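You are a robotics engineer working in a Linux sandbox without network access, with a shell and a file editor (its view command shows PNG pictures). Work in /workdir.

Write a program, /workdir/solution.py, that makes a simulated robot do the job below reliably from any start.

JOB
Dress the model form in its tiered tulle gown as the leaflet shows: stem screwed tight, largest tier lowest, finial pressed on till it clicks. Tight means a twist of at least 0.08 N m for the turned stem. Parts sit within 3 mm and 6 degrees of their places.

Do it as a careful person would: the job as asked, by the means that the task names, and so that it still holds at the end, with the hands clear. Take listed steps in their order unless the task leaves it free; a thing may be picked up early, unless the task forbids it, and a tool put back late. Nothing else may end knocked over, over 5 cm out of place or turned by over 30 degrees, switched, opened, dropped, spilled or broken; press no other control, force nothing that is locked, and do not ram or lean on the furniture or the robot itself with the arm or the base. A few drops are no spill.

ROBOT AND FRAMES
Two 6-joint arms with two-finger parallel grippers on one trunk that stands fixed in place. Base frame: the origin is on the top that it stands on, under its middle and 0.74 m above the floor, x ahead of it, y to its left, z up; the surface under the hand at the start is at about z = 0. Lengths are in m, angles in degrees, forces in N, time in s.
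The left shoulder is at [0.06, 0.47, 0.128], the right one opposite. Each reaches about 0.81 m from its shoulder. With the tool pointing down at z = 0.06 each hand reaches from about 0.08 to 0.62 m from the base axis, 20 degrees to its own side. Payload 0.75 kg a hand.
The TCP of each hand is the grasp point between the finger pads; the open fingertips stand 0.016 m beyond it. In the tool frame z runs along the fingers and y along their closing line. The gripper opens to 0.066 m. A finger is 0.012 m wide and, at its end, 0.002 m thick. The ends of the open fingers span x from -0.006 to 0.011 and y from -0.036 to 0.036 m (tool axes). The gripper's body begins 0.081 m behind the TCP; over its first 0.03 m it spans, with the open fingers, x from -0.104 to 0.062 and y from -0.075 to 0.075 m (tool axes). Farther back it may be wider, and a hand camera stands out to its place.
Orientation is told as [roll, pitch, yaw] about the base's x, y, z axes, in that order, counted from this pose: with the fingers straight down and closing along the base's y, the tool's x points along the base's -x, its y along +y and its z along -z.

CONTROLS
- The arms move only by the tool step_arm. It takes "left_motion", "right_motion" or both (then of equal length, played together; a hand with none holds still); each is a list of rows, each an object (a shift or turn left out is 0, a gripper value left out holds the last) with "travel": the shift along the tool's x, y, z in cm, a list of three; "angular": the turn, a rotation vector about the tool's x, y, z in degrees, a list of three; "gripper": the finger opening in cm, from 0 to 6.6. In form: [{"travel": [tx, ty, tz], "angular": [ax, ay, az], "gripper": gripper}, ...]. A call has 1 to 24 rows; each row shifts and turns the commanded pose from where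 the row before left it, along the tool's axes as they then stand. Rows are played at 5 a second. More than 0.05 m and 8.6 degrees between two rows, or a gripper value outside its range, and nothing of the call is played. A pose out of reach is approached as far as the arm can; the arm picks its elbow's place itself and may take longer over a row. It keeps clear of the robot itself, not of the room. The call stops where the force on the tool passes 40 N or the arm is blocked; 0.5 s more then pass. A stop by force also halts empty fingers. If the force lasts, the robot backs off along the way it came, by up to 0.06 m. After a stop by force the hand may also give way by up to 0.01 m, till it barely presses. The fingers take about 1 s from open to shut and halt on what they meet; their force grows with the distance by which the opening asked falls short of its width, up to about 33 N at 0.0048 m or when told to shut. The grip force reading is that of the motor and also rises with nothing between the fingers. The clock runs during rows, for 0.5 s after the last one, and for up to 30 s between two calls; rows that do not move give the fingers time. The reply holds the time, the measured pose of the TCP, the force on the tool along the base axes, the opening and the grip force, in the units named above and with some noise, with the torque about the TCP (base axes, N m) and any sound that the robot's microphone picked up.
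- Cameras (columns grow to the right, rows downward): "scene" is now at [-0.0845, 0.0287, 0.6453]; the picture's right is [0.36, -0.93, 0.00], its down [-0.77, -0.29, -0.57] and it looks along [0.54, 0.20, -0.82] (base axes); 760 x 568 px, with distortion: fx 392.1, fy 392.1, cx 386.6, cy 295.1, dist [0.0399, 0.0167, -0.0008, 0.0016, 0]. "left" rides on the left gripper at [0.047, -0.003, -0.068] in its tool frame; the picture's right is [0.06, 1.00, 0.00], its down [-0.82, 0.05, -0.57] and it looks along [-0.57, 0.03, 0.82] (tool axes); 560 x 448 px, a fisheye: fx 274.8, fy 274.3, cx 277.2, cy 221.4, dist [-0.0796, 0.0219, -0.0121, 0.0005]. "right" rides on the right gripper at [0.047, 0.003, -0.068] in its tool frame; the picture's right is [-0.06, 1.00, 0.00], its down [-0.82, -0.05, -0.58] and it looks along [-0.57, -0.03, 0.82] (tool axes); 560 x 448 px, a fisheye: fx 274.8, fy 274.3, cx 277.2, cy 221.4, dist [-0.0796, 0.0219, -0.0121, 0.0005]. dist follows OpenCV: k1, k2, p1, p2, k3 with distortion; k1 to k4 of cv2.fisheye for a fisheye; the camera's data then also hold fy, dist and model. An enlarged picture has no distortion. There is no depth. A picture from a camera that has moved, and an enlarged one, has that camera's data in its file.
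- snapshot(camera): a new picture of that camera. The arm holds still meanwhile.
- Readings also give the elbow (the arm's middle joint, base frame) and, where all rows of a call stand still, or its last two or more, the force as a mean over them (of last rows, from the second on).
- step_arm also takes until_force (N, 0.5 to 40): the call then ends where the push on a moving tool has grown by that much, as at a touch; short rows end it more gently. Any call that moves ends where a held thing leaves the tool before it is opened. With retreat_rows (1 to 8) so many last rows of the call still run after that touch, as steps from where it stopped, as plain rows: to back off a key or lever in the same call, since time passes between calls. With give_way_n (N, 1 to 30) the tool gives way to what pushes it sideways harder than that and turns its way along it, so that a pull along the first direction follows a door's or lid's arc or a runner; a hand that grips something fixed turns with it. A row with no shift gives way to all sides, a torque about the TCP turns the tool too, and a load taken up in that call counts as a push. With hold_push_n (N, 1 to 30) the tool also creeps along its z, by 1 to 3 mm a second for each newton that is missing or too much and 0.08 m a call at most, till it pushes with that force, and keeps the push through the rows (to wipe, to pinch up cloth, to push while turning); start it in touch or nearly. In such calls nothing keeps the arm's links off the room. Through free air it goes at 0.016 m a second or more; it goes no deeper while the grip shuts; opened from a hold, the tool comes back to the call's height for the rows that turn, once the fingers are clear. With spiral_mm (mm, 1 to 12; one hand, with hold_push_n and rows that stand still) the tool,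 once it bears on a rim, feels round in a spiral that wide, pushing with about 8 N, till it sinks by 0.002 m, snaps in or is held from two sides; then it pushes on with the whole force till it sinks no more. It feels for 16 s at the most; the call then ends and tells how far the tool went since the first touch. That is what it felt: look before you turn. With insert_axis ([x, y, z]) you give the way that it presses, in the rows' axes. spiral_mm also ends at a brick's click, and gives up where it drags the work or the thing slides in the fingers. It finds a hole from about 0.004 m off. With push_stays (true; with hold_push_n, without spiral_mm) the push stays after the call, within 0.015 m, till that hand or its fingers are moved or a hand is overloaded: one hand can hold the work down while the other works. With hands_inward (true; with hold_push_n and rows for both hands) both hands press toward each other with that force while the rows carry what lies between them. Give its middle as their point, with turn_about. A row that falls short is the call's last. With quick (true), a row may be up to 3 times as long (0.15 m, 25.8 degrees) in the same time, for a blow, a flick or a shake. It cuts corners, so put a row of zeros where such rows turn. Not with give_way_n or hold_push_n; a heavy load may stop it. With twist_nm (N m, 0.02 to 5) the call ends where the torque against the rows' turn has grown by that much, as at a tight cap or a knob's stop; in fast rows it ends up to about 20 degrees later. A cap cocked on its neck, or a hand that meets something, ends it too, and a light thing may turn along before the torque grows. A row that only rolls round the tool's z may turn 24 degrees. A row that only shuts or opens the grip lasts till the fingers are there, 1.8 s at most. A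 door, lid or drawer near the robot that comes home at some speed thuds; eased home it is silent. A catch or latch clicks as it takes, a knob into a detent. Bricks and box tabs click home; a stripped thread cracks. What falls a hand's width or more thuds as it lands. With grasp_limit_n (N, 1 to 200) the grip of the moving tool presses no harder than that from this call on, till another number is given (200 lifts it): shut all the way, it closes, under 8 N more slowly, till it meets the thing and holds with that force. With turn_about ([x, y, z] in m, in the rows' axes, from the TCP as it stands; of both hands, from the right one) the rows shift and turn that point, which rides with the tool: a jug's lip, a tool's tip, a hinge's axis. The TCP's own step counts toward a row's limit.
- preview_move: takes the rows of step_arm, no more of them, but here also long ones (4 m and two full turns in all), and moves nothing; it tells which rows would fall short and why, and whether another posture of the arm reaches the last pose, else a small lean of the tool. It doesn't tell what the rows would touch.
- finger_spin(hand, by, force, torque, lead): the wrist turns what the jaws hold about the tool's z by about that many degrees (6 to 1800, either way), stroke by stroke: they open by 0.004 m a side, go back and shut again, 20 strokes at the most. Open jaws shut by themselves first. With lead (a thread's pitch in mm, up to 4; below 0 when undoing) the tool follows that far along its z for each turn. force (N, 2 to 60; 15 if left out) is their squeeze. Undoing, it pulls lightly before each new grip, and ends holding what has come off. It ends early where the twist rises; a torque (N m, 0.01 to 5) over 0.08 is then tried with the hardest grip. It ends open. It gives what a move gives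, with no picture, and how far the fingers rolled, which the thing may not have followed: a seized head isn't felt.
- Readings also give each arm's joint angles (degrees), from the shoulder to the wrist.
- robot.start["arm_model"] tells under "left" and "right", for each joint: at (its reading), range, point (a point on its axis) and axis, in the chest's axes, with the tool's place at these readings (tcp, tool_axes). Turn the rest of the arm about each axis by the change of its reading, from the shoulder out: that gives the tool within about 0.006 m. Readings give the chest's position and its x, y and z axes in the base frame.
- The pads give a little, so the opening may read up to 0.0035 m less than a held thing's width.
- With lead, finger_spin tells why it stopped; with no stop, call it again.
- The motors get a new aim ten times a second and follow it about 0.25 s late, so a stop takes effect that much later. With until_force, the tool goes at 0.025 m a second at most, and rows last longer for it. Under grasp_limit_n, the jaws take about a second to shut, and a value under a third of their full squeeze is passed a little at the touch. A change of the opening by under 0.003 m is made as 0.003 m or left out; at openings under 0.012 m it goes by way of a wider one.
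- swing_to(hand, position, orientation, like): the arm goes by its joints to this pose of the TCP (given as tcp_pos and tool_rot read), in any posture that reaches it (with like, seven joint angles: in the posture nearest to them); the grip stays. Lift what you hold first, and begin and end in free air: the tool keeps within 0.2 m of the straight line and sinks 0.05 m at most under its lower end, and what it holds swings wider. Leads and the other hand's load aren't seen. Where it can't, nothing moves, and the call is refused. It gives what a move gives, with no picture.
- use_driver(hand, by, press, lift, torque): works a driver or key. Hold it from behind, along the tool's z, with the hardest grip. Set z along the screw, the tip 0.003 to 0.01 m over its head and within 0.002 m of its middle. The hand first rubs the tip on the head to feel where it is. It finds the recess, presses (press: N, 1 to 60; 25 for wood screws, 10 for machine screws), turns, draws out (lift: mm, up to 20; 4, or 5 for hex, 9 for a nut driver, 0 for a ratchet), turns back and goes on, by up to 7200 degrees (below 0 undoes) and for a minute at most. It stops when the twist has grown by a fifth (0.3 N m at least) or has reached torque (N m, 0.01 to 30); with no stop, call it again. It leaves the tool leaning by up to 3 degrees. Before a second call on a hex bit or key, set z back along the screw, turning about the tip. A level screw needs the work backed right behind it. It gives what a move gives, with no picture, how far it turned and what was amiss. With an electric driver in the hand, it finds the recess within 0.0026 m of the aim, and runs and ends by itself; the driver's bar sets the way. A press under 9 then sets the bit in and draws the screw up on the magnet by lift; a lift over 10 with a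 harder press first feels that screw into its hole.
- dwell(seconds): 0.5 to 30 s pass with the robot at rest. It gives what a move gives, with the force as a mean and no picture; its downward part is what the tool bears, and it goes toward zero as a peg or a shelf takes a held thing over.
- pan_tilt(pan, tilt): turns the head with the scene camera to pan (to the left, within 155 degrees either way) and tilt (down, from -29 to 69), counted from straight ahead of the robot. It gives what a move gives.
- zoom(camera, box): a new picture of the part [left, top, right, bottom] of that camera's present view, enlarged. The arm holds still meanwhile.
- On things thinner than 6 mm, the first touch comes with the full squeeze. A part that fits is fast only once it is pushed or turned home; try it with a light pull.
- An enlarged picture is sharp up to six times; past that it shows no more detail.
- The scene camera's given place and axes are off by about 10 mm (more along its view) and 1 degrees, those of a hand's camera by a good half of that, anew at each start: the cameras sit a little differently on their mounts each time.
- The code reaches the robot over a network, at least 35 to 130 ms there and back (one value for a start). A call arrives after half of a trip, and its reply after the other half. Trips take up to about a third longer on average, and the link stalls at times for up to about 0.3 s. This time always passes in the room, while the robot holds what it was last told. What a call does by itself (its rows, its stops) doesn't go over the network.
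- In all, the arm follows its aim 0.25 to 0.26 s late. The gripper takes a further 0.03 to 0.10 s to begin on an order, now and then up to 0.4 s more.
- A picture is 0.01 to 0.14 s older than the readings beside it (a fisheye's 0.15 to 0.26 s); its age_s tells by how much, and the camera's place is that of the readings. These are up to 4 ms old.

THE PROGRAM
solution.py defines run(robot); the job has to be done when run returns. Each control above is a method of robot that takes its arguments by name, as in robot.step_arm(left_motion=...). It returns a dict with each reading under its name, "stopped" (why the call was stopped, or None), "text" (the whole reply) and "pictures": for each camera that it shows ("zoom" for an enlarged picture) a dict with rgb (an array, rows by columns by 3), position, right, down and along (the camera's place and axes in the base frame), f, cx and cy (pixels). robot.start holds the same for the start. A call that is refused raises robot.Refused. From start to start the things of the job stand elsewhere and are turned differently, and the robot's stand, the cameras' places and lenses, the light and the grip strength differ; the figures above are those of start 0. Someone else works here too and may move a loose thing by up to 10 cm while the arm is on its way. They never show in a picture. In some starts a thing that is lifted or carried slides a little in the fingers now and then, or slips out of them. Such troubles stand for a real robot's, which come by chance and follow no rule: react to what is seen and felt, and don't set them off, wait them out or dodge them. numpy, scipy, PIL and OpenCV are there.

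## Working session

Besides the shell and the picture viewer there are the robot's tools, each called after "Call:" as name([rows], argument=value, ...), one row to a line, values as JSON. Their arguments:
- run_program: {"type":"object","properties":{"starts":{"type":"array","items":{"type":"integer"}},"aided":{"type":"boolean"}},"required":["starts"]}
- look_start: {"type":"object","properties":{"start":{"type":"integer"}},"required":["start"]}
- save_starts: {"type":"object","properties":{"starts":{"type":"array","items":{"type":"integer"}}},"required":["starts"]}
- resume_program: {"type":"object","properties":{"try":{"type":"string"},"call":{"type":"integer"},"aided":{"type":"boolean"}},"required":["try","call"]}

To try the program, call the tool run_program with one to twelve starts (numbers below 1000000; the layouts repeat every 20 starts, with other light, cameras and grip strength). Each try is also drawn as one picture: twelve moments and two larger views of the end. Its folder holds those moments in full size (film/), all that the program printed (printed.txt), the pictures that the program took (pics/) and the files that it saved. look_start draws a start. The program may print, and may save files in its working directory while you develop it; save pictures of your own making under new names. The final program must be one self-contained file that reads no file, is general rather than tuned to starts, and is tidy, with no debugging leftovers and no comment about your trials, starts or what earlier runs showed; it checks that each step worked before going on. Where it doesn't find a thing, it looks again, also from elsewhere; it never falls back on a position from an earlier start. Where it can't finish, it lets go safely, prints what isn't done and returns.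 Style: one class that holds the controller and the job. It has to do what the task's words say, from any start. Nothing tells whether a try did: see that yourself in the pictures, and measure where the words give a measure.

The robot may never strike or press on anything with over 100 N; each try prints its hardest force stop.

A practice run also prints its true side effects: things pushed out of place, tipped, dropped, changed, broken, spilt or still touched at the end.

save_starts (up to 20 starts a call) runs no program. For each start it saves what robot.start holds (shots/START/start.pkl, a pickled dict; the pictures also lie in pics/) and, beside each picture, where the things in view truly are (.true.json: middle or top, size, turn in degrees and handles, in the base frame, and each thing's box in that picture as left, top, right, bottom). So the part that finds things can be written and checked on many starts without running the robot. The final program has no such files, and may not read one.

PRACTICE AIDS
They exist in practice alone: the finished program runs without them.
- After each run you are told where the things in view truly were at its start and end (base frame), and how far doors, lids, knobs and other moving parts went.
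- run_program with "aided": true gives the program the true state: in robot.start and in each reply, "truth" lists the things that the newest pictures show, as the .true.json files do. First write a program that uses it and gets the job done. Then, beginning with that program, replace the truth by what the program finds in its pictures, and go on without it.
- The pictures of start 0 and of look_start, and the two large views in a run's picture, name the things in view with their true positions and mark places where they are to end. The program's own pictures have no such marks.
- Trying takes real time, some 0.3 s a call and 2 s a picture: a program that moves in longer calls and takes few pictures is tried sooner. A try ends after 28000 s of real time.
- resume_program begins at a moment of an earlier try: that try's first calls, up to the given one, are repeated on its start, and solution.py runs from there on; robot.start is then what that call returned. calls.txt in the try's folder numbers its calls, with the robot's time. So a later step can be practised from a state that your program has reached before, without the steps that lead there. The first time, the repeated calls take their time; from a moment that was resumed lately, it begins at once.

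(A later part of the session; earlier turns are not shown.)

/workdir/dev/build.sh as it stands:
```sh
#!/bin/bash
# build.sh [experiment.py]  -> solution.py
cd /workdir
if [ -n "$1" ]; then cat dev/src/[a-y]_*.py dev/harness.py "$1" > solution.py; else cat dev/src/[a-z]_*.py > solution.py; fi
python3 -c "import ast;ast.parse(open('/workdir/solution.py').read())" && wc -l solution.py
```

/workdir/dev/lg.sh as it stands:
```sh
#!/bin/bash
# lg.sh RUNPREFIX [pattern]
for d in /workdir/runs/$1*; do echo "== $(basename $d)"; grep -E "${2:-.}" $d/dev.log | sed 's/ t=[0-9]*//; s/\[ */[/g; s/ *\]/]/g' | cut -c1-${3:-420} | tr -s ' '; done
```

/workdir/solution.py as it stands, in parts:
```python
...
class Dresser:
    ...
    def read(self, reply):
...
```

View /tmp/m.png

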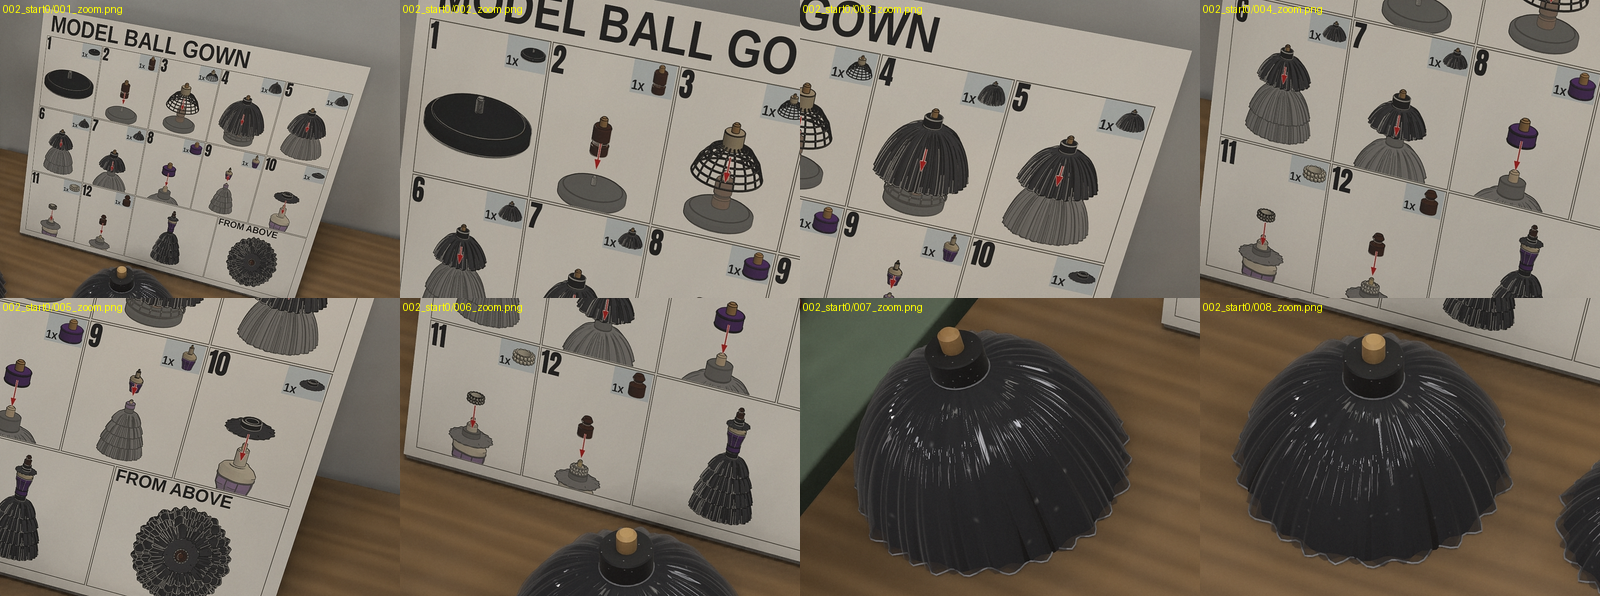

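```bash
cd /workdir/dev; ./lg.sh 059_start188 'stem|PRINT|MOVE' 190 | head -50
```

```text
== 059_start188
[12] guesses stem 90 [(84, [192.0, 283.0, 14.0]), (36, [204.0, 286.0, 14.0])]
[13] fit scene stem r4 pw 0.53 at [189.9 281.3 18.4] mv [-2.2 -2.1 4.5] tilt 90.1 dt 1.6
[75] CHECKPOINT stem
[508] MOVE stem left from [182. 285. 14.] to [260. -15. 14.] lean 0.0 0.0 
[510] fit left stem r15 pw 0.06 at [183.4 270.2 -4.] mv [1. -14.5 -17.6] tilt 93.5 dt 4.6
[510] PRINT Setback: the turned stem is not where it was
[513] CHECKPOINT stem
[515] fit left stem r20 pw 0.16 at [312.2 159.9 61.2] mv [4.6 5. 15.2] tilt 3.1 dt 3.1
[517] fit left stem r20 pw 0.17 at [316.1 169.1 43.4] mv [8.4 14.2 -2.6] tilt 3.2 dt 3.2
[527] guesses stem 90 [(35, [251.0, 227.0, 14.0]), (7, [258.0, 246.0, 14.0])]
[528] fit scene stem r4 pw 0.43 at [251.4 227.6 12.9] mv [0.5 0.3 -1.6] tilt 90.4 dt 4.1
[867] MOVE stem left from [251. 227. 14.] to [260. 345. 14.] lean -10.0 10.0 END 
[869] fit left stem r15 pw 0.45 at [250.8 226.5 14.1] mv [-0.3 -0.9 0.5] tilt 90.3 dt 0.6
[878] fit left stem r8 pw 0.44 at [251.3 227.5 38.4] mv [-0.1 1.1 -0.1] tilt 90.7 dt 0.4
[880] fit left stem r8 pw 0.38 at [259.7 345.1 44.8] mv [-0.6 1.2 0.] tilt 89.9 dt 0.0
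[885] fit left stem r15 pw 0.26 at [275.5 330.6 14.5] mv [13.9 -14.1 0.9] tilt 91.7 dt 3.5
[885] PRINT Setback: the turned stem did not stay where it was put
[888] CHECKPOINT stem
[890] fit left stem r20 pw 0.17 at [315. 154.1 47.6] mv [7.3 -0.7 1.6] tilt 2.2 dt 2.2
[892] fit left stem r20 pw 0.17 at [319. 165.7 38.9] mv [11.3 10.9 -7.1] tilt 2.6 dt 2.6
[901] guesses stem 90 [(76, [278.0, 329.0, 14.0]), (43, [286.0, 337.0, 14.0])]
[901] guesses stem 0 [(8, [278.0, 331.0, 26.0])]
[902] fit scene stem r4 pw 0.54 at [276.2 327.4 16.1] mv [-1.5 -1.4 2.4] tilt 90.2 dt 0.8
[931] MOVE stem left from [278. 329. 14.] to [260. 345. 26.] lean -38.0 52.0 
[933] fit left stem r15 pw 0.47 at [277.8 327.7 13.7] mv [0.1 -0.9 0.3] tilt 90.5 dt 0.5
[938] fit left stem r8 pw 0.49 at [277. 329.6 37.5] mv [-0.5 0.2 -0.5] tilt 90.4 dt 0.4
[941] fit left stem r8 pw 0.47 at [258. 344.5 55.1] mv [-1.2 0.1 -1.1] tilt 0.5 dt 0.4
[946] fit left stem r15 pw 0.55 at [260.4 345.2 25.6] mv [0. -0. 0.6] tilt 0.2 dt 0.2
[949] MOVE stem left from [261. 345. 26.] FORM [308. 155. 46.] lean -0.0 -0.0 
[951] fit left stem r15 pw 0.48 at [261.2 345.7 26.7] mv [0.6 0.7 0.7] tilt 1.0 dt 1.0
[956] fit left stem r8 pw 0.48 at [259.4 347. 49.8] mv [-0.2 1.2 0.3] tilt 0.2 dt 0.1
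[958] fit left stem r8 pw 0.58 at [307. 153.3 87.8] mv [-0.5 -0.5 0.1] tilt 0.4 dt 0.2
[968] LOWER stem left 2.2 0.4,-0.6,27.5:1.2 -0.2,1.2,20.0:1.4 0.9,0.0,15.7:1.3 -0.6,0.5,14.2:1.3 -0.5,0.4,12.0:1.1 -0.6,-0.1,8.8:0.9 -0.2,-0.6,6.6:2.3 -0.6,-0.3,4.1:14.6 -0.1,-1.0,2.2:16.4
[971] fit left stem r10 pw 0.58 at [306.5 155.1 51.2] mv [-0.5 0.7 5.2] tilt 0.1 dt 0.1
[974] fit left stem r15 pw 0.60 at [306. 154.9 51.4] mv [-0.5 -0.2 0.2] tilt 0.1 dt 0.0
[978] fit left stem r6 pw 0.54 at [306.8 154.1 50.4] mv [0.8 -0.8 -1.] tilt 0.2 dt 0.2
[1002] fit left stem r6 pw 0.53 at [306.9 153.7 49.4] mv [0.8 -1.2 -1.9] tilt 0.1 dt 0.1
[1025] fit left stem r6 pw 0.56 at [306.9 153.3 48.6] mv [0.9 -1.6 -2.8] tilt 0.1 dt 0.1
[1052] fit left stem r6 pw 0.51 at [307.2 153.5 47.7] mv [1.2 -1.5 -3.7] tilt 0.2 dt 0.2
[1078] fit left stem r10 pw 0.64 at [307.9 153.8 47.5] mv [0.8 -0.6 1.5] tilt 0.2 dt 0.2
[1078] DONE stem [307.7 153.7 46.4] None
[1082] fit scene stem r8 pw 0.63 at [302.4 151.8 52.6] mv [-5.3 -1.9 6.1] tilt 0.7 dt 0.7
[1083] MOVE cage left from [135. -40. 60.] FORM [307. 154. 80.] lean -10.0 -10.0 
[1085] fit left stem r12 pw 0.63 at [307. 153.9 47.6] mv [-0.4 0.4 1.4] tilt 0.1 dt 0.1
[1113] MOVE largest left from [395. 558. 98.] FORM [307. 154. 104.] lean 10.0 10.0 
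[1149] MOVE large left from [395. 329. 78.] FORM [307. 154. 126.] lean 10.0 10.0 
[1180] MOVE medium left from [398. -17. 65.] FORM [307. 153. 148.] lean 20.0 20.0 
[1218] MOVE small left from [452. 164. 51.] FORM [307. 154. 170.] lean -0.0 -0.0 
[1246] MOVE sash left from [115. 198. 14.] FORM [307. 154. 186.] lean -0.0 -0.0 
```

```bash
cd /workdir; grep -h "PRINT Setback" runs/04[4-9]_*/dev.log runs/052_*/dev.log runs/059_*/dev.log | sed 's/.*Setback: //; s/row [0-9]*/row N/; s/;.*//' | sort | uniq -c | sort -rn | head -30; dev/build.sh; python3 - <<'E'
import ast,re
s=open('/workdir/solution.py').read(); t=ast.parse(s)
names=[n.id for x in t.body if isinstance(x,ast.Assign) for tg in x.targets for n in ast.walk(tg) if isinstance(n,ast.Name)]
names+=[x.name for x in ast.walk(t) if isinstance(x,ast.FunctionDef)]
print([n for n in names if len(re.findall(r'\b'+n+r'\b',s))<2])
print(max(map(len,s.split('\n'))), [l for l in s.split('\n') if l.rstrip()!=l], len(re.findall(r'\n\n\n\n',s)))
for f in ast.walk(t):
    if isinstance(f,ast.FunctionDef):
        st={n.id for n in ast.walk(f) if isinstance(n,ast.Name) and isinstance(n.ctx,ast.Store)}|{a.arg for a in f.args.args}
        ld={n.id for n in ast.walk(f) if isinstance(n,ast.Name) and isinstance(n.ctx,ast.Load)}
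        if st-ld-{'_','self'}: print(f.name, st-ld)
E
grep -n "#" solution.py | grep -v -e '-----' | cut -c1-140
```

```text
     85 no hand can get at the finial
     22 the left arm stopped: stopped in row N (left hand): the held thing left the tool
     13 the neck ruff is not in the fingers
     11 no hand can get at the largest tier
      9 the turned stem is not where it was
      5 the right arm stopped: stopped in row N (right hand): the held thing left the tool
      5 the right arm stopped: out of reach
      4 the bodice did not stay where it was put
      3 the largest tier does not go onto the hoop cage
      3 the largest tier did not stay where it was put
      2 the turned stem does not sit in its place
      2 the turned stem did not stay where it was put
      2 the small tier is nowhere to be seen
      2 the satin sash is not where it was
      2 the medium tier does not go onto the large tier
      2 the bodice is not in the fingers
      1 the right arm stopped: stopped in row N (right hand): the arm was blocked
      1 the right arm does not reach
      1 the pearl choker is not where it was
      1 the neck ruff is not where it was
      1 the largest tier is not where it was
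      1 the hoop cage is not where it was
      1 the hoop cage is not in the fingers
      1 the finial is not where it was
      1 the finial is not in the fingers
      1 the bodice does not go onto the satin sash
1766 solution.py
['run', '__init__']
100 [] 0
23:PINCH = 0.015  # the fingers taper, so they hold this far beyond the TCP
26:TOUCH = 9  # a force that friction in the joints doesn't explain
27:BASE_ZONE = 0.235  # nearer to an arm's base than this, the robot may bar its gripper
28:LEAD = np.array([0.6, 6, 1.5, 0.6, 0.6, 0.6])  # how fast a command runs ahead to take up friction
35:SLANTS = np.unique([LEANS - 90, LEANS, LEANS + 90]) * DEG  # of the fingers against a part's axis
36:ENDWISE = len(SLANTS)  # one more way to hold a short part that lies: by its two ends
37:SKEWS = np.array([0, 15, -15, 30, -30]) * DEG  # the closing fingers turn a lying part so far
38:# Upright cylinders (x, y, radius, top) around the head's pole and the bases of the arms.
42:# How far off the robot may be. A hand: six joint zeros, then shift and turn of the arm's base
43:# and of the camera on its mount. The left base defines the frame that everything is kept in.
52:# The least, usual and greatest lean of the fingers (degrees), with play for a misjudged tilt.
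73:# In the order of the leaflet. Heights count from a part's bottom.
74:# profile: (radius, height, marks) from the bottom up; 'r' marks a rim that shows as an edge and
75:#   's' a side, up to the next row, that shows in silhouette. rings: thin bright lines.
76:# pivot, ball: height of the point that tells its position, and radius of a close look round it.
77:# body: (radius, height) round what has its colours. tilts: how it can rest, the usual way first.
78:# hull: (radius, top) of cylinders that enclose it. grip, width, leans: how it is held.
79:# mouth: where its hole begins. slide: how far that goes over the peg below it.
80:# base: the height of its bottom over the table when it is on the form.
138:# How parts look in their places. From near by, the foot's gold line shows, and the neck and its
139:# pin show through ruff and choker. probes: a ring on the part and one on the pale neck, whose
140:# lightness tells that the part is there.
156:# The bodice isn't round, but it lies on its front or back and then shows its full width.
160:# The ruff with its frill on top. Let go on its edge with the tilt TIPPING, it tips right side up.
165:UNFASTENED = {'stem': 0.0045, 'finial': 0.0015}  # how high these stand till screwed or pressed
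166:FINIAL_KNOB = Record(height=24, width=0.02, beyond=0.008)  # a grasp that clears its shoulder
169:TIGHT, FIRM = 0.135, 0.18  # the least and the wanted twist as read (N m); 0.025 of it is friction
170:# Middle and spread of lightness, red over green and blue over green (logarithms), against wood.
177:# The stretch of table that is searched: its middle and half its size.
256:    # With the long side of the gripper toward the forearm, the wrist folds less far.
652:        self.ground = self.area = None  # what the parts covered at first, and along with now
1144:            if not self.sightings:  # the foot's size tells how far the table is
1214:                if part.name != 'stem':  # any other part hides the one under it
1278:        elif part.name != 'finial':  # held aslant, a part hides the peg from the camera
1513:            if left is not None and left < depth - 0.0035:  # it may have slid in the fingers
1555:        # Strained any more often, the stem would roll out of fingers that slip.
1682:            if arm.joints[2] < JOINT_LOW[2]:  # an arm that is nearly straight follows rows badly
```

Call:
run_program(starts=[201,202,203,204,205,206,207,208,209,210,231,232])

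```text
start 201: the program ran to its end; ended at 756 s after 690 calls; force stops 0; side effects: none; picture: runs/060_start201/film.png
truly, at the start (base frame, m): model form foot middle [0.241, 0.108, 0.017], turned 173.0 degrees; hoop cage middle [0.136, -0.07, 0.038], turned -27.0 degrees; largest tulle tier middle [0.435, 0.428, 0.056], turned 90.0 degrees; large tulle tier middle [0.429, 0.243, 0.046], turned 82.0 degrees; medium tulle tier middle [0.416, -0.099, 0.04], turned 28.0 degrees; small tulle tier middle [0.384, 0.067, 0.033], turned 76.0 degrees; satin sash middle [0.213, 0.243, 0.014], turned 139.0 degrees; model bodice middle [0.102, 0.139, 0.04], turned -157.0 degrees; neck ruff middle [0.273, 0.328, 0.006], turned -10.0 degrees; pearl choker middle [0.293, 0.219, 0.004], turned 167.0 degrees; turned stem middle [0.099, 0.232, 0.014], turned 59.0 degrees; neck finial middle [0.275, 0.442, 0.01], turned 143.0 degrees; feed block middle [0.445, -0.5, 0.027], turned -90.0 degrees; rubber buffer middle [0.295, -0.418, 0.007], turned -90.0 degrees; thumb nut middle [0.445, -0.595, 0.008], turned 90.0 degrees; fluter yoke middle [0.39, -0.325, 0.014], turned -90.0 degrees
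truly, at the end (base frame, m): model form foot middle [0.241, 0.107, 0.017], turned 173.0 degrees; hoop cage middle [0.241, 0.107, 0.058], turned -36.0 degrees; largest tulle tier middle [0.241, 0.108, 0.062], turned 43.0 degrees; large tulle tier middle [0.241, 0.108, 0.094], turned 54.0 degrees; medium tulle tier middle [0.241, 0.107, 0.123], turned 51.0 degrees; small tulle tier middle [0.241, 0.107, 0.152], turned 58.0 degrees; satin sash middle [0.241, 0.107, 0.186], turned 149.0 degrees; model bodice middle [0.241, 0.108, 0.228], turned -129.0 degrees; neck ruff middle [0.241, 0.107, 0.246], turned -39.0 degrees; pearl choker middle [0.241, 0.107, 0.255], turned -21.0 degrees; turned stem middle [0.241, 0.107, 0.046], turned 100.0 degrees; neck finial middle [0.242, 0.107, 0.273], turned 135.0 degrees; rubber buffer middle [0.295, -0.418, 0.007], turned -90.0 degrees; half bearing middle [0.22, -0.418, 0.008], turned -90.0 degrees; feed block middle [0.445, -0.5, 0.027], turned -90.0 degrees; rubber buffer middle [0.295, -0.362, 0.007], turned -90.0 degrees
The form is dressed.

start 202: the program ran to its end; ended at 1009 s after 1098 calls; force stops 0; side effects: none; picture: runs/060_start202/film.png
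truly, at the start (base frame, m): model form foot middle [0.196, 0.177, 0.017], turned -154.0 degrees; hoop cage middle [0.318, -0.026, 0.038], turned -122.0 degrees; largest tulle tier middle [0.411, 0.437, 0.056], turned 90.0 degrees; large tulle tier middle [0.44, 0.255, 0.046], turned 90.0 degrees; medium tulle tier middle [0.514, -0.116, 0.04], turned -170.0 degrees; small tulle tier middle [0.465, 0.08, 0.033], turned 90.0 degrees; satin sash middle [0.312, 0.149, 0.014], turned 130.0 degrees; model bodice middle [0.255, 0.498, 0.04], turned 170.0 degrees; neck ruff middle [0.065, 0.335, 0.006], turned 69.0 degrees; pearl choker middle [0.093, 0.077, 0.004], turned -96.0 degrees; turned stem middle [0.258, 0.325, 0.014], turned 68.0 degrees; neck finial middle [0.264, 0.425, 0.01], turned -85.0 degrees; feed block middle [0.445, -0.5, 0.027], turned -90.0 degrees; rubber buffer middle [0.295, -0.418, 0.007], turned -90.0 degrees; thumb nut middle [0.445, -0.595, 0.008], turned 90.0 degrees; fluter yoke middle [0.39, -0.325, 0.014], turned -90.0 degrees
truly, at the end (base frame, m): model form foot middle [0.196, 0.177, 0.017], turned -154.0 degrees; hoop cage middle [0.318, -0.026, 0.038], turned -122.0 degrees; largest tulle tier middle [0.411, 0.437, 0.056], turned 90.0 degrees; large tulle tier middle [0.44, 0.255, 0.046], turned 90.0 degrees; medium tulle tier middle [0.514, -0.116, 0.04], turned -170.0 degrees; small tulle tier middle [0.465, 0.08, 0.033], turned 90.0 degrees; satin sash middle [0.312, 0.149, 0.014], turned 130.0 degrees; model bodice middle [0.255, 0.498, 0.04], turned 170.0 degrees; neck ruff middle [0.065, 0.335, 0.006], turned 69.0 degrees; pearl choker middle [0.093, 0.077, 0.004], turned -96.0 degrees; turned stem middle [0.185,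 0.139, 0.031], turned -51.0 degrees; neck finial middle [0.264, 0.425, 0.01], turned -85.0 degrees; rubber buffer middle [0.295, -0.418, 0.007], turned -90.0 degrees; feed block middle [0.445, -0.5, 0.027], turned -90.0 degrees; half bearing middle [0.22, -0.418, 0.008], turned -90.0 degrees; rubber buffer middle [0.295, -0.362, 0.007], turned -90.0 degrees
Setback: the left arm stopped: stopped in row 3 (left hand): the held thing left the tool; the commanded pose is now the measured one
Setback: the turned stem is not where it was
Setback: the turned stem is not where it was
Setback: no hand can get at the turned stem
Setback: the turned stem is not where it was
Setback: the turned stem is not where it was
Setback: the turned stem is not where it was
Setback: the turned stem is not where it was
Setback: the turned stem is not where it was
Setback: no hand can get at the turned stem
Setback: no hand can get at the turned stem
Setback: no hand can get at the turned stem
Setback: no hand can get at the turned stem
Setback: no hand can get at the turned stem
Setback: no hand can get at the turned stem
Setback: no hand can get at the turned stem
Setback: no hand can get at the turned stem
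Setback: no hand can get at the turned stem
Setback: no hand can get at the turned stem
Setback: no hand can get at the turned stem
Not done: turned stem, hoop cage, largest tier, large tier, medium tier, small tier, satin sash, bodice, neck ruff, pearl choker, finial

start 203: the program ran to its end; ended at 802 s after 811 calls; force stops 0; side effects: none; picture: runs/060_start203/film.png
truly, at the start (base frame, m): model form foot middle [0.273, 0.075, 0.017], turned -2.0 degrees; hoop cage middle [0.269, -0.127, 0.038], turned -45.0 degrees; largest tulle tier middle [0.386, 0.451, 0.056], turned 89.0 degrees; large tulle tier middle [0.44, 0.255, 0.046], turned 90.0 degrees; medium tulle tier middle [0.47, -0.157, 0.04], turned 106.0 degrees; small tulle tier middle [0.413, 0.036, 0.033], turned 65.0 degrees; satin sash middle [0.189, 0.306, 0.014], turned -99.0 degrees; model bodice middle [0.247, 0.428, 0.04], turned -16.0 degrees; neck ruff middle [0.294, 0.269, 0.006], turned -112.0 degrees; pearl choker middle [0.153, 0.047, 0.004], turned -27.0 degrees; turned stem middle [0.316, 0.188, 0.014], turned -135.0 degrees; neck finial middle [0.209, 0.246, 0.01], turned -149.0 degrees; feed block middle [0.445, -0.5, 0.027], turned -90.0 degrees; rubber buffer middle [0.295, -0.418, 0.007], turned -90.0 degrees; thumb nut middle [0.445, -0.595, 0.008], turned 90.0 degrees; fluter yoke middle [0.39, -0.325, 0.014], turned -90.0 degrees
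truly, at the end (base frame, m): model form foot middle [0.272, 0.075, 0.017], turned -5.0 degrees; largest tulle tier middle [0.272, 0.075, 0.062], turned 28.0 degrees; large tulle tier middle [0.272, 0.075, 0.094], turned 49.0 degrees; medium tulle tier middle [0.273, 0.075, 0.123], turned 135.0 degrees; small tulle tier middle [0.272, 0.075, 0.152], turned 105.0 degrees; satin sash middle [0.273, 0.074, 0.186], turned -119.0 degrees; model bodice middle [0.271, 0.074, 0.228], turned -67.0 degrees; neck ruff middle [0.273, 0.074, 0.246], turned -133.0 degrees; pearl choker middle [0.272, 0.074, 0.255], turned 172.0 degrees; turned stem middle [0.272, 0.075, 0.046], turned -85.0 degrees; neck finial middle [0.273, 0.074, 0.273], turned 147.0 degrees; rubber buffer middle [0.295, -0.418, 0.007], turned -90.0 degrees; half bearing middle [0.22, -0.418, 0.008], turned -90.0 degrees; feed block middle [0.445, -0.5, 0.027], turned -90.0 degrees; rubber buffer middle [0.295, -0.362, 0.007], turned -90.0 degrees; half bearing middle [0.22, -0.362, 0.008], turned -90.0 degrees
The form is dressed.

start 204: the program ran to its end; ended at 723 s after 732 calls; force stops 0; side effects: none; picture: runs/060_start204/film.png
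truly, at the start (base frame, m): model form foot middle [0.317, 0.054, 0.017], turned -115.0 degrees; hoop cage middle [0.153, 0.089, 0.038], turned -87.0 degrees; largest tulle tier middle [0.436, 0.455, 0.056], turned 88.0 degrees; large tulle tier middle [0.396, 0.231, 0.046], turned 84.0 degrees; medium tulle tier middle [0.316, -0.138, 0.04], turned 108.0 degrees; small tulle tier middle [0.456, 0.08, 0.033], turned 88.0 degrees; satin sash middle [0.208, 0.202, 0.014], turned 132.0 degrees; model bodice middle [0.271, 0.381, 0.04], turned 176.0 degrees; neck ruff middle [0.092, 0.283, 0.006], turned 114.0 degrees; pearl choker middle [0.271, 0.284, 0.004], turned -110.0 degrees; turned stem middle [0.189, 0.314, 0.014], turned -19.0 degrees; neck finial middle [0.285, 0.467, 0.01], turned 63.0 degrees; feed block middle [0.445, -0.5, 0.027], turned -90.0 degrees; rubber buffer middle [0.295, -0.418, 0.007], turned -90.0 degrees; thumb nut middle [0.445, -0.595, 0.008], turned 90.0 degrees; fluter yoke middle [0.39, -0.325, 0.014], turned -90.0 degrees
truly, at the end (base frame, m): model form foot middle [0.317, 0.053, 0.017], turned -115.0 degrees; hoop cage middle [0.317, 0.053, 0.058], turned -67.0 degrees; largest tulle tier middle [0.317, 0.053, 0.062], turned 27.0 degrees; large tulle tier middle [0.318, 0.053, 0.094], turned 64.0 degrees; medium tulle tier middle [0.317, 0.053, 0.123], turned 117.0 degrees; small tulle tier middle [0.317, 0.053, 0.152], turned 119.0 degrees; satin sash middle [0.317, 0.053, 0.186], turned 132.0 degrees; model bodice middle [0.318, 0.054, 0.228], turned 136.0 degrees; neck ruff middle [0.317, 0.053, 0.246], turned 133.0 degrees; pearl choker middle [0.317, 0.053, 0.255], turned -130.0 degrees; turned stem middle [0.317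, 0.053, 0.046], turned -35.0 degrees; neck finial middle [0.317, 0.053, 0.273], turned 165.0 degrees; rubber buffer middle [0.295, -0.418, 0.007], turned -90.0 degrees; half bearing middle [0.22, -0.418, 0.008], turned -90.0 degrees; feed block middle [0.445, -0.5, 0.027], turned -90.0 degrees; rubber buffer middle [0.295, -0.362, 0.007], turned -90.0 degrees
The form is dressed.

start 205: the program ran to its end; ended at 770 s after 807 calls; force stops 0; side effects: none; picture: runs/060_start205/film.png
truly, at the start (base frame, m): model form foot middle [0.079, 0.225, 0.017], turned -90.0 degrees; hoop cage middle [0.192, -0.08, 0.038], turned -75.0 degrees; largest tulle tier middle [0.38, 0.464, 0.056], turned -88.0 degrees; large tulle tier middle [0.411, 0.279, 0.046], turned 89.0 degrees; medium tulle tier middle [0.464, -0.151, 0.04], turned 177.0 degrees; small tulle tier middle [0.439, 0.001, 0.033], turned 100.0 degrees; satin sash middle [0.389, 0.124, 0.014], turned 155.0 degrees; model bodice middle [0.223, 0.093, 0.04], turned -15.0 degrees; neck ruff middle [0.244, 0.179, 0.006], turned -29.0 degrees; pearl choker middle [0.328, -0.012, 0.004], turned -69.0 degrees; turned stem middle [0.179, 0.271, 0.014], turned -128.0 degrees; neck finial middle [0.305, 0.091, 0.01], turned 175.0 degrees; feed block middle [0.445, -0.5, 0.027], turned -90.0 degrees; rubber buffer middle [0.295, -0.418, 0.007], turned -90.0 degrees; thumb nut middle [0.445, -0.595, 0.008], turned 90.0 degrees; fluter yoke middle [0.39, -0.325, 0.014], turned -90.0 degrees
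truly, at the end (base frame, m): model form foot middle [0.079, 0.224, 0.017], turned -91.0 degrees; hoop cage middle [0.079, 0.224, 0.058], turned -85.0 degrees; largest tulle tier middle [0.08, 0.224, 0.062], turned -169.0 degrees; large tulle tier middle [0.079, 0.224, 0.094], turned 39.0 degrees; medium tulle tier middle [0.08, 0.224, 0.123], turned -163.0 degrees; small tulle tier middle [0.08, 0.224, 0.152], turned 70.0 degrees; satin sash middle [0.08, 0.224, 0.186], turned 114.0 degrees; model bodice middle [0.079, 0.223, 0.228], turned -34.0 degrees; neck ruff middle [0.08, 0.224, 0.246], turned -78.0 degrees; pearl choker middle [0.079, 0.224, 0.255], turned -86.0 degrees; turned stem middle [0.079, 0.224, 0.046], turned 155.0 degrees; neck finial middle [0.08, 0.224, 0.273], turned 112.0 degrees; rubber buffer middle [0.295, -0.418, 0.007], turned -90.0 degrees; half bearing middle [0.22, -0.418, 0.008], turned -90.0 degrees; feed block middle [0.445, -0.5, 0.027], turned -90.0 degrees; rubber buffer middle [0.295, -0.362, 0.007], turned -90.0 degrees
The form is dressed.

start 206: the program ran to its end; ended at 954 s after 1178 calls; force stops 0; side effects: none; picture: runs/060_start206/film.png
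truly, at the start (base frame, m): model form foot middle [0.271, 0.069, 0.017], turned -67.0 degrees; hoop cage middle [0.202, -0.149, 0.038], turned 5.0 degrees; largest tulle tier middle [0.43, 0.44, 0.056], turned 90.0 degrees; large tulle tier middle [0.44, 0.255, 0.046], turned 90.0 degrees; medium tulle tier middle [0.422, -0.152, 0.04], turned 94.0 degrees; small tulle tier middle [0.458, 0.095, 0.033], turned 85.0 degrees; satin sash middle [0.267, 0.19, 0.014], turned -121.0 degrees; model bodice middle [0.225, 0.279, 0.04], turned 168.0 degrees; neck ruff middle [0.287, 0.475, 0.006], turned -22.0 degrees; pearl choker middle [0.405, -0.009, 0.004], turned 13.0 degrees; turned stem middle [0.1, 0.15, 0.014], turned -97.0 degrees; neck finial middle [0.047, 0.341, 0.01], turned -177.0 degrees; double bearing middle [0.295, -0.25, 0.015], turned -90.0 degrees; half bearing middle [0.22, -0.25, 0.008], turned -90.0 degrees; double bearing middle [0.295, -0.306, 0.015], turned -90.0 degrees; gown leaflet middle [0.629, 0.195, 0.133], turned -90.0 degrees
truly, at the end (base frame, m): model form foot middle [0.272, 0.067, 0.017], turned -67.0 degrees; largest tulle tier middle [0.271, 0.067, 0.062], turned 29.0 degrees; large tulle tier middle [0.272, 0.066, 0.094], turned 49.0 degrees; medium tulle tier middle [0.272, 0.067, 0.123], turned 123.0 degrees; small tulle tier middle [0.271, 0.067, 0.152], turned 115.0 degrees; satin sash middle [0.272, 0.066, 0.186], turned 79.0 degrees; model bodice middle [0.272, 0.067, 0.228], turned 153.0 degrees; neck ruff middle [0.271, 0.066, 0.246], turned -61.0 degrees; pearl choker middle [0.271, 0.066, 0.255], turned 63.0 degrees; neck finial middle [0.271, 0.066, 0.273], turned 161.0 degrees; rubber buffer middle [0.295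, -0.418, 0.007], turned -90.0 degrees; feed block middle [0.445, -0.5, 0.027], turned -90.0 degrees; half bearing middle [0.22, -0.418, 0.008], turned -90.0 degrees; rubber buffer middle [0.295, -0.362, 0.007], turned -90.0 degrees; half bearing middle [0.22, -0.362, 0.008], turned -90.0 degrees; double bearing middle [0.295, -0.306, 0.015], turned -90.0 degrees
Setback: the left arm stopped: stopped in row 5 (left hand): the held thing left the tool; the commanded pose is now the measured one
Setback: the neck ruff is not where it was
The form is dressed.

start 207: the program ran to its end; ended at 834 s after 990 calls; force stops 0; side effects: none; picture: runs/060_start207/film.png
truly, at the start (base frame, m): model form foot middle [0.231, -0.031, 0.017], turned 171.0 degrees; hoop cage middle [0.23, -0.161, 0.038], turned 90.0 degrees; largest tulle tier middle [0.409, 0.449, 0.056], turned 94.0 degrees; large tulle tier middle [0.389, 0.25, 0.046], turned 94.0 degrees; medium tulle tier middle [0.415, -0.111, 0.04], turned -160.0 degrees; small tulle tier middle [0.425, 0.054, 0.033], turned 91.0 degrees; satin sash middle [0.262, 0.353, 0.014], turned -18.0 degrees; model bodice middle [0.145, 0.13, 0.04], turned -177.0 degrees; neck ruff middle [0.131, 0.35, 0.006], turned 12.0 degrees; pearl choker middle [0.25, 0.13, 0.004], turned 36.0 degrees; turned stem middle [0.213, 0.274, 0.014], turned 95.0 degrees; neck finial middle [0.266, 0.493, 0.01], turned -165.0 degrees; feed block middle [0.445, -0.5, 0.027], turned -90.0 degrees; rubber buffer middle [0.295, -0.418, 0.007], turned -90.0 degrees; thumb nut middle [0.445, -0.595, 0.008], turned 90.0 degrees; fluter yoke middle [0.39, -0.325, 0.014], turned -90.0 degrees
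truly, at the end (base frame, m): model form foot middle [0.233, -0.028, 0.017], turned 168.0 degrees; hoop cage middle [0.233, -0.028, 0.058], turned 90.0 degrees; largest tulle tier middle [0.233, -0.029, 0.062], turned 34.0 degrees; large tulle tier middle [0.233, -0.029, 0.094], turned 67.0 degrees; medium tulle tier middle [0.233, -0.029, 0.123], turned -139.0 degrees; small tulle tier middle [0.233, -0.029, 0.152], turned 72.0 degrees; satin sash middle [0.233, -0.029, 0.186], turned -58.0 degrees; model bodice middle [0.234, -0.027, 0.228], turned 133.0 degrees; neck ruff middle [0.232, -0.028, 0.246], turned 133.0 degrees; pearl choker middle [0.233, -0.029, 0.255], turned 96.0 degrees; turned stem middle [0.233, -0.028, 0.046], turned -99.0 degrees; neck finial middle [0.233, -0.028, 0.273], turned 95.0 degrees; rubber buffer middle [0.295, -0.418, 0.007], turned -90.0 degrees; feed block middle [0.445, -0.5, 0.027], turned -90.0 degrees; half bearing middle [0.22, -0.418, 0.008], turned -90.0 degrees; rubber buffer middle [0.295, -0.362, 0.007], turned -90.0 degrees
The form is dressed.

start 208: the program ran to its end; ended at 760 s after 1107 calls; force stops 0; side effects: none; picture: runs/060_start208/film.png
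truly, at the start (base frame, m): model form foot middle [0.31, 0.155, 0.017], turned -97.0 degrees; hoop cage middle [0.139, -0.038, 0.038], turned 38.0 degrees; largest tulle tier middle [0.398, 0.557, 0.056], turned 93.0 degrees; large tulle tier middle [0.399, 0.328, 0.046], turned 87.0 degrees; medium tulle tier middle [0.402, -0.017, 0.04], turned 34.0 degrees; small tulle tier middle [0.455, 0.164, 0.033], turned 94.0 degrees; satin sash middle [0.119, 0.198, 0.014], turned 166.0 degrees; model bodice middle [0.164, 0.59, 0.04], turned -4.0 degrees; neck ruff middle [0.197, 0.42, 0.006], turned 50.0 degrees; pearl choker middle [0.205, 0.095, 0.004], turned -58.0 degrees; turned stem middle [0.186, 0.285, 0.014], turned -76.0 degrees; neck finial middle [0.262, 0.261, 0.01], turned 79.0 degrees; feed block middle [0.445, -0.4, 0.027], turned -90.0 degrees; thumb nut middle [0.445, -0.495, 0.008], turned 90.0 degrees; thumb nut middle [0.445, -0.56, 0.008], turned 90.0 degrees; fluter leaflet middle [0.629, -0.47, 0.133], turned -90.0 degrees
truly, at the end (base frame, m): model form foot middle [0.31, 0.154, 0.017], turned -97.0 degrees; hoop cage middle [0.311, 0.154, 0.058], turned 28.0 degrees; largest tulle tier middle [0.31, 0.154, 0.062], turned 25.0 degrees; large tulle tier middle [0.31, 0.154, 0.094], turned 57.0 degrees; medium tulle tier middle [0.31, 0.154, 0.123], turned 28.0 degrees; small tulle tier middle [0.31, 0.154, 0.152], turned 135.0 degrees; satin sash middle [0.31, 0.154, 0.186], turned 137.0 degrees; model bodice middle [0.309, 0.153, 0.228], turned -103.0 degrees; neck ruff middle [0.31, 0.153, 0.246], turned 91.0 degrees; pearl choker middle [0.31, 0.154, 0.255], turned 78.0 degrees; turned stem middle [0.31, 0.154, 0.046], turned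 127.0 degrees; neck finial middle [0.31, 0.153, 0.273], turned 55.0 degrees; thumb nut middle [0.445, -0.495, 0.008], turned 90.0 degrees; feed block middle [0.445, -0.4, 0.027], turned -90.0 degrees; thumb nut middle [0.445, -0.56, 0.008], turned 90.0 degrees; plain roller middle [0.365, -0.695, 0.045], turned -90.0 degrees
Setback: the finial is not where it was
The form is dressed.

start 209: the program ran to its end; ended at 861 s after 732 calls; force stops 0; side effects: none; picture: runs/060_start209/film.png
truly, at the start (base frame, m): model form foot middle [0.327, 0.033, 0.017], turned -60.0 degrees; hoop cage middle [0.138, -0.095, 0.038], turned -51.0 degrees; largest tulle tier middle [0.42, 0.467, 0.056], turned -179.0 degrees; large tulle tier middle [0.406, 0.266, 0.046], turned 88.0 degrees; medium tulle tier middle [0.466, -0.168, 0.04], turned -174.0 degrees; small tulle tier middle [0.465, 0.08, 0.033], turned 90.0 degrees; satin sash middle [0.204, 0.209, 0.014], turned 142.0 degrees; model bodice middle [0.165, 0.049, 0.04], turned -38.0 degrees; neck ruff middle [0.26, 0.425, 0.006], turned 114.0 degrees; pearl choker middle [0.282, -0.161, 0.004], turned -129.0 degrees; turned stem middle [0.336, 0.138, 0.014], turned -94.0 degrees; neck finial middle [0.132, 0.214, 0.01], turned -148.0 degrees; double bearing middle [0.295, -0.25, 0.015], turned -90.0 degrees; half bearing middle [0.22, -0.25, 0.008], turned -90.0 degrees; double bearing middle [0.295, -0.306, 0.015], turned -90.0 degrees; gown leaflet middle [0.638, 0.175, 0.133], turned -90.0 degrees
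truly, at the end (base frame, m): model form foot middle [0.328, 0.032, 0.017], turned -60.0 degrees; hoop cage middle [0.327, 0.032, 0.058], turned -62.0 degrees; largest tulle tier middle [0.328, 0.031, 0.062], turned 142.0 degrees; large tulle tier middle [0.327, 0.031, 0.094], turned 58.0 degrees; medium tulle tier middle [0.327, 0.031, 0.123], turned -145.0 degrees; small tulle tier middle [0.327, 0.031, 0.152], turned 130.0 degrees; satin sash middle [0.327, 0.031, 0.186], turned 134.0 degrees; model bodice middle [0.327, 0.03, 0.228], turned -18.0 degrees; neck ruff middle [0.328, 0.031, 0.246], turned -169.0 degrees; pearl choker middle [0.327, 0.031, 0.255], turned 80.0 degrees; turned stem middle [0.328, 0.032, 0.046], turned -175.0 degrees; neck finial middle [0.327, 0.031, 0.273], turned 106.0 degrees; rubber buffer middle [0.295, -0.418, 0.007], turned -90.0 degrees; feed block middle [0.445, -0.5, 0.027], turned -90.0 degrees; half bearing middle [0.22, -0.418, 0.008], turned -90.0 degrees; rubber buffer middle [0.295, -0.362, 0.007], turned -90.0 degrees
Setback: the left arm stopped: stopped in row 24 (left hand): the held thing left the tool; the commanded pose is now the measured one
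The form is dressed.

start 210: the program ran to its end; ended at 742 s after 737 calls; force stops 0; side effects: none; picture: runs/060_start210/film.png
truly, at the start (base frame, m): model form foot middle [0.3, 0.095, 0.017], turned -90.0 degrees; hoop cage middle [0.184, -0.12, 0.038], turned 45.0 degrees; largest tulle tier middle [0.407, 0.466, 0.056], turned 72.0 degrees; large tulle tier middle [0.44, 0.255, 0.046], turned 90.0 degrees; medium tulle tier middle [0.385, -0.106, 0.04], turned -101.0 degrees; small tulle tier middle [0.445, 0.079, 0.033], turned 34.0 degrees; satin sash middle [0.159, 0.009, 0.014], turned 179.0 degrees; model bodice middle [0.201, 0.265, 0.04], turned 164.0 degrees; neck ruff middle [0.293, 0.27, 0.006], turned -167.0 degrees; pearl choker middle [0.163, 0.155, 0.004], turned 90.0 degrees; turned stem middle [0.104, 0.083, 0.014], turned 177.0 degrees; neck finial middle [0.183, 0.323, 0.01], turned -37.0 degrees; feed block middle [0.445, -0.5, 0.027], turned -90.0 degrees; rubber buffer middle [0.295, -0.418, 0.007], turned -90.0 degrees; thumb nut middle [0.445, -0.595, 0.008], turned 90.0 degrees; fluter yoke middle [0.39, -0.325, 0.014], turned -90.0 degrees
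truly, at the end (base frame, m): model form foot middle [0.301, 0.093, 0.017], turned -90.0 degrees; largest tulle tier middle [0.301, 0.092, 0.062], turned 12.0 degrees; large tulle tier middle [0.301, 0.092, 0.094], turned 49.0 degrees; medium tulle tier middle [0.301, 0.093, 0.123], turned -101.0 degrees; small tulle tier middle [0.301, 0.093, 0.152], turned 64.0 degrees; satin sash middle [0.301, 0.093, 0.186], turned 179.0 degrees; model bodice middle [0.302, 0.094, 0.228], turned 164.0 degrees; neck ruff middle [0.301, 0.093, 0.246], turned 153.0 degrees; pearl choker middle [0.301, 0.093, 0.255], turned 139.0 degrees; neck finial middle [0.301, 0.093, 0.273], turned 117.0 degrees; rubber buffer middle [0.295, -0.418, 0.007], turned -90.0 degrees; feed block middle [0.445, -0.5, 0.027], turned -90.0 degrees; half bearing middle [0.22, -0.418, 0.008], turned -90.0 degrees; rubber buffer middle [0.295, -0.362, 0.007], turned -90.0 degrees; half bearing middle [0.22, -0.362, 0.008], turned -90.0 degrees; thumb nut middle [0.445, -0.595, 0.008], turned 90.0 degrees
The form is dressed.

start 231: the program ran to its end; ended at 752 s after 843 calls; force stops 0; side effects: none; picture: runs/060_start231/film.png
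truly, at the start (base frame, m): model form foot middle [0.325, 0.122, 0.017], turned -13.0 degrees; hoop cage middle [0.151, -0.024, 0.038], turned 10.0 degrees; largest tulle tier middle [0.419, 0.504, 0.056], turned 79.0 degrees; large tulle tier middle [0.434, 0.31, 0.046], turned 91.0 degrees; medium tulle tier middle [0.345, -0.077, 0.04], turned -86.0 degrees; small tulle tier middle [0.459, 0.12, 0.033], turned 88.0 degrees; satin sash middle [0.192, 0.148, 0.014], turned 37.0 degrees; model bodice middle [0.309, 0.333, 0.04], turned -107.0 degrees; neck ruff middle [0.167, 0.375, 0.006], turned -179.0 degrees; pearl choker middle [0.236, 0.342, 0.004], turned -79.0 degrees; turned stem middle [0.168, 0.227, 0.014], turned -6.0 degrees; neck finial middle [0.17, 0.074, 0.01], turned -167.0 degrees; double bearing middle [0.295, -0.2, 0.015], turned -90.0 degrees; half bearing middle [0.22, -0.2, 0.008], turned -90.0 degrees; double bearing middle [0.295, -0.256, 0.015], turned -90.0 degrees; half bearing middle [0.22, -0.256, 0.008], turned -90.0 degrees
truly, at the end (base frame, m): model form foot middle [0.326, 0.12, 0.017], turned -13.0 degrees; hoop cage middle [0.327, 0.12, 0.058], turned 60.0 degrees; largest tulle tier middle [0.327, 0.12, 0.062], turned 30.0 degrees; large tulle tier middle [0.327, 0.12, 0.094], turned 61.0 degrees; medium tulle tier middle [0.327, 0.12, 0.123], turned -75.0 degrees; small tulle tier middle [0.327, 0.12, 0.152], turned 128.0 degrees; satin sash middle [0.328, 0.12, 0.186], turned 7.0 degrees; model bodice middle [0.326, 0.12, 0.228], turned -126.0 degrees; neck ruff middle [0.327, 0.12, 0.246], turned 79.0 degrees; pearl choker middle [0.327, 0.119, 0.255], turned -86.0 degrees; turned stem middle [0.326, 0.12,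 0.046], turned -28.0 degrees; neck finial middle [0.327, 0.12, 0.273], turned 117.0 degrees; feed block middle [0.445, -0.45, 0.027], turned -90.0 degrees; rubber buffer middle [0.295, -0.368, 0.007], turned -90.0 degrees; thumb nut middle [0.445, -0.545, 0.008], turned 90.0 degrees; half bearing middle [0.22, -0.368, 0.008], turned -90.0 degrees
The form is dressed.

start 232: the program ran to its end; ended at 760 s after 677 calls; force stops 0; side effects: none; picture: runs/060_start232/film.png
truly, at the start (base frame, m): model form foot middle [0.314, 0.013, 0.017], turned 34.0 degrees; hoop cage middle [0.149, -0.014, 0.038], turned 173.0 degrees; largest tulle tier middle [0.41, 0.488, 0.056], turned 64.0 degrees; large tulle tier middle [0.435, 0.239, 0.046], turned 89.0 degrees; medium tulle tier middle [0.392, -0.151, 0.04], turned 80.0 degrees; small tulle tier middle [0.459, 0.083, 0.033], turned 91.0 degrees; satin sash middle [0.156, 0.364, 0.014], turned -145.0 degrees; model bodice middle [0.247, 0.559, 0.014], turned 130.0 degrees; neck ruff middle [0.142, 0.215, 0.006], turned -145.0 degrees; pearl choker middle [0.161, 0.113, 0.004], turned -55.0 degrees; turned stem middle [0.227, 0.216, 0.014], turned 144.0 degrees; neck finial middle [0.321, 0.157, 0.01], turned -98.0 degrees; feed block middle [0.445, -0.5, 0.027], turned -90.0 degrees; rubber buffer middle [0.295, -0.418, 0.007], turned -90.0 degrees; thumb nut middle [0.445, -0.595, 0.008], turned 90.0 degrees; fluter yoke middle [0.39, -0.325, 0.014], turned -90.0 degrees
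truly, at the end (base frame, m): model form foot middle [0.315, 0.015, 0.017], turned 33.0 degrees; largest tulle tier middle [0.315, 0.015, 0.062], turned -5.0 degrees; large tulle tier middle [0.315, 0.015, 0.094], turned 49.0 degrees; medium tulle tier middle [0.315, 0.015, 0.123], turned 100.0 degrees; small tulle tier middle [0.315, 0.015, 0.152], turned 121.0 degrees; satin sash middle [0.315, 0.015, 0.186], turned -35.0 degrees; model bodice middle [0.316, 0.014, 0.228], turned 79.0 degrees; neck ruff middle [0.315, 0.015, 0.246], turned -14.0 degrees; pearl choker middle [0.315, 0.015, 0.255], turned -5.0 degrees; turned stem middle [0.315, 0.015, 0.046], turned 154.0 degrees; neck finial middle [0.315, 0.015, 0.273], turned 135.0 degrees; rubber buffer middle [0.295, -0.418, 0.007], turned -90.0 degrees; feed block middle [0.445, -0.5, 0.027], turned -90.0 degrees; half bearing middle [0.22, -0.418, 0.008], turned -90.0 degrees; rubber buffer middle [0.295, -0.362, 0.007], turned -90.0 degrees; half bearing middle [0.22, -0.362, 0.008], turned -90.0 degrees
The form is dressed.
```

```bash
cd /workdir; cp solution.py dev/final_v1.py; cp -r dev/src dev/src_bak9; ls runs/060_start202 runs/060_start202/film; ls runs/060_start202/pics | wc -l; grep -n -v -e preview -e step_arm runs/060_start202/calls.txt | sed -n '45,100p' | cut -d: -f2 | tr '\n' ';'
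```

```text
runs/060_start202:
calls.txt
film
film.png
pics
printed.txt
solution.py

runs/060_start202/film:
00_0s.png
01_44s.png
02_84s.png
03_127s.png
04_183s.png
05_256s.png
06_320s.png
07_448s.png
08_618s.png
09_768s.png
10_896s.png
11_1009s.png
948
63 84.4 s zoom;64 84.5 s zoom;65 84.7 s zoom;66 84.8 s zoom;67 85.0 s zoom;68 85.2 s zoom;151 94.6 s zoom;160 104.7 s zoom;162 109.2 s zoom;167 114.0 s zoom;176 122.1 s zoom;182 128.6 s zoom;185 136.2 s zoom;190 141.0 s zoom;197 146.3 s zoom;202 151.9 s zoom;204 154.2 s zoom;205 154.3 s zoom;215 165.2 s zoom;216 165.3 s zoom;218 167.8 s dwell;219 168.5 s swing_to;223 177.3 s zoom;225 179.4 s zoom;226 179.6 s zoom;228 183.3 s zoom;229 183.4 s zoom;230 183.6 s zoom;231 183.6 s zoom;232 183.7 s zoom;233 183.8 s zoom;234 183.9 s zoom;235 183.9 s zoom;237 188.8 s zoom;238 189.7 s zoom;240 194.2 s zoom;242 199.5 s zoom;243 200.5 s zoom;245 202.2 s zoom;246 203.1 s zoom;248 205.2 s zoom;249 205.6 s zoom;251 207.5 s zoom;252 208.2 s zoom;254 210.3 s zoom;255 211.3 s zoom;270 219.4 s zoom;271 220.5 s dwell;274 227.0 s zoom;276 229.2 s zoom;277 229.4 s zoom;279 233.1 s zoom;280 233.2 s zoom;281 233.4 s zoom;282 233.4 s zoom;283 233.5 s zoom;
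```

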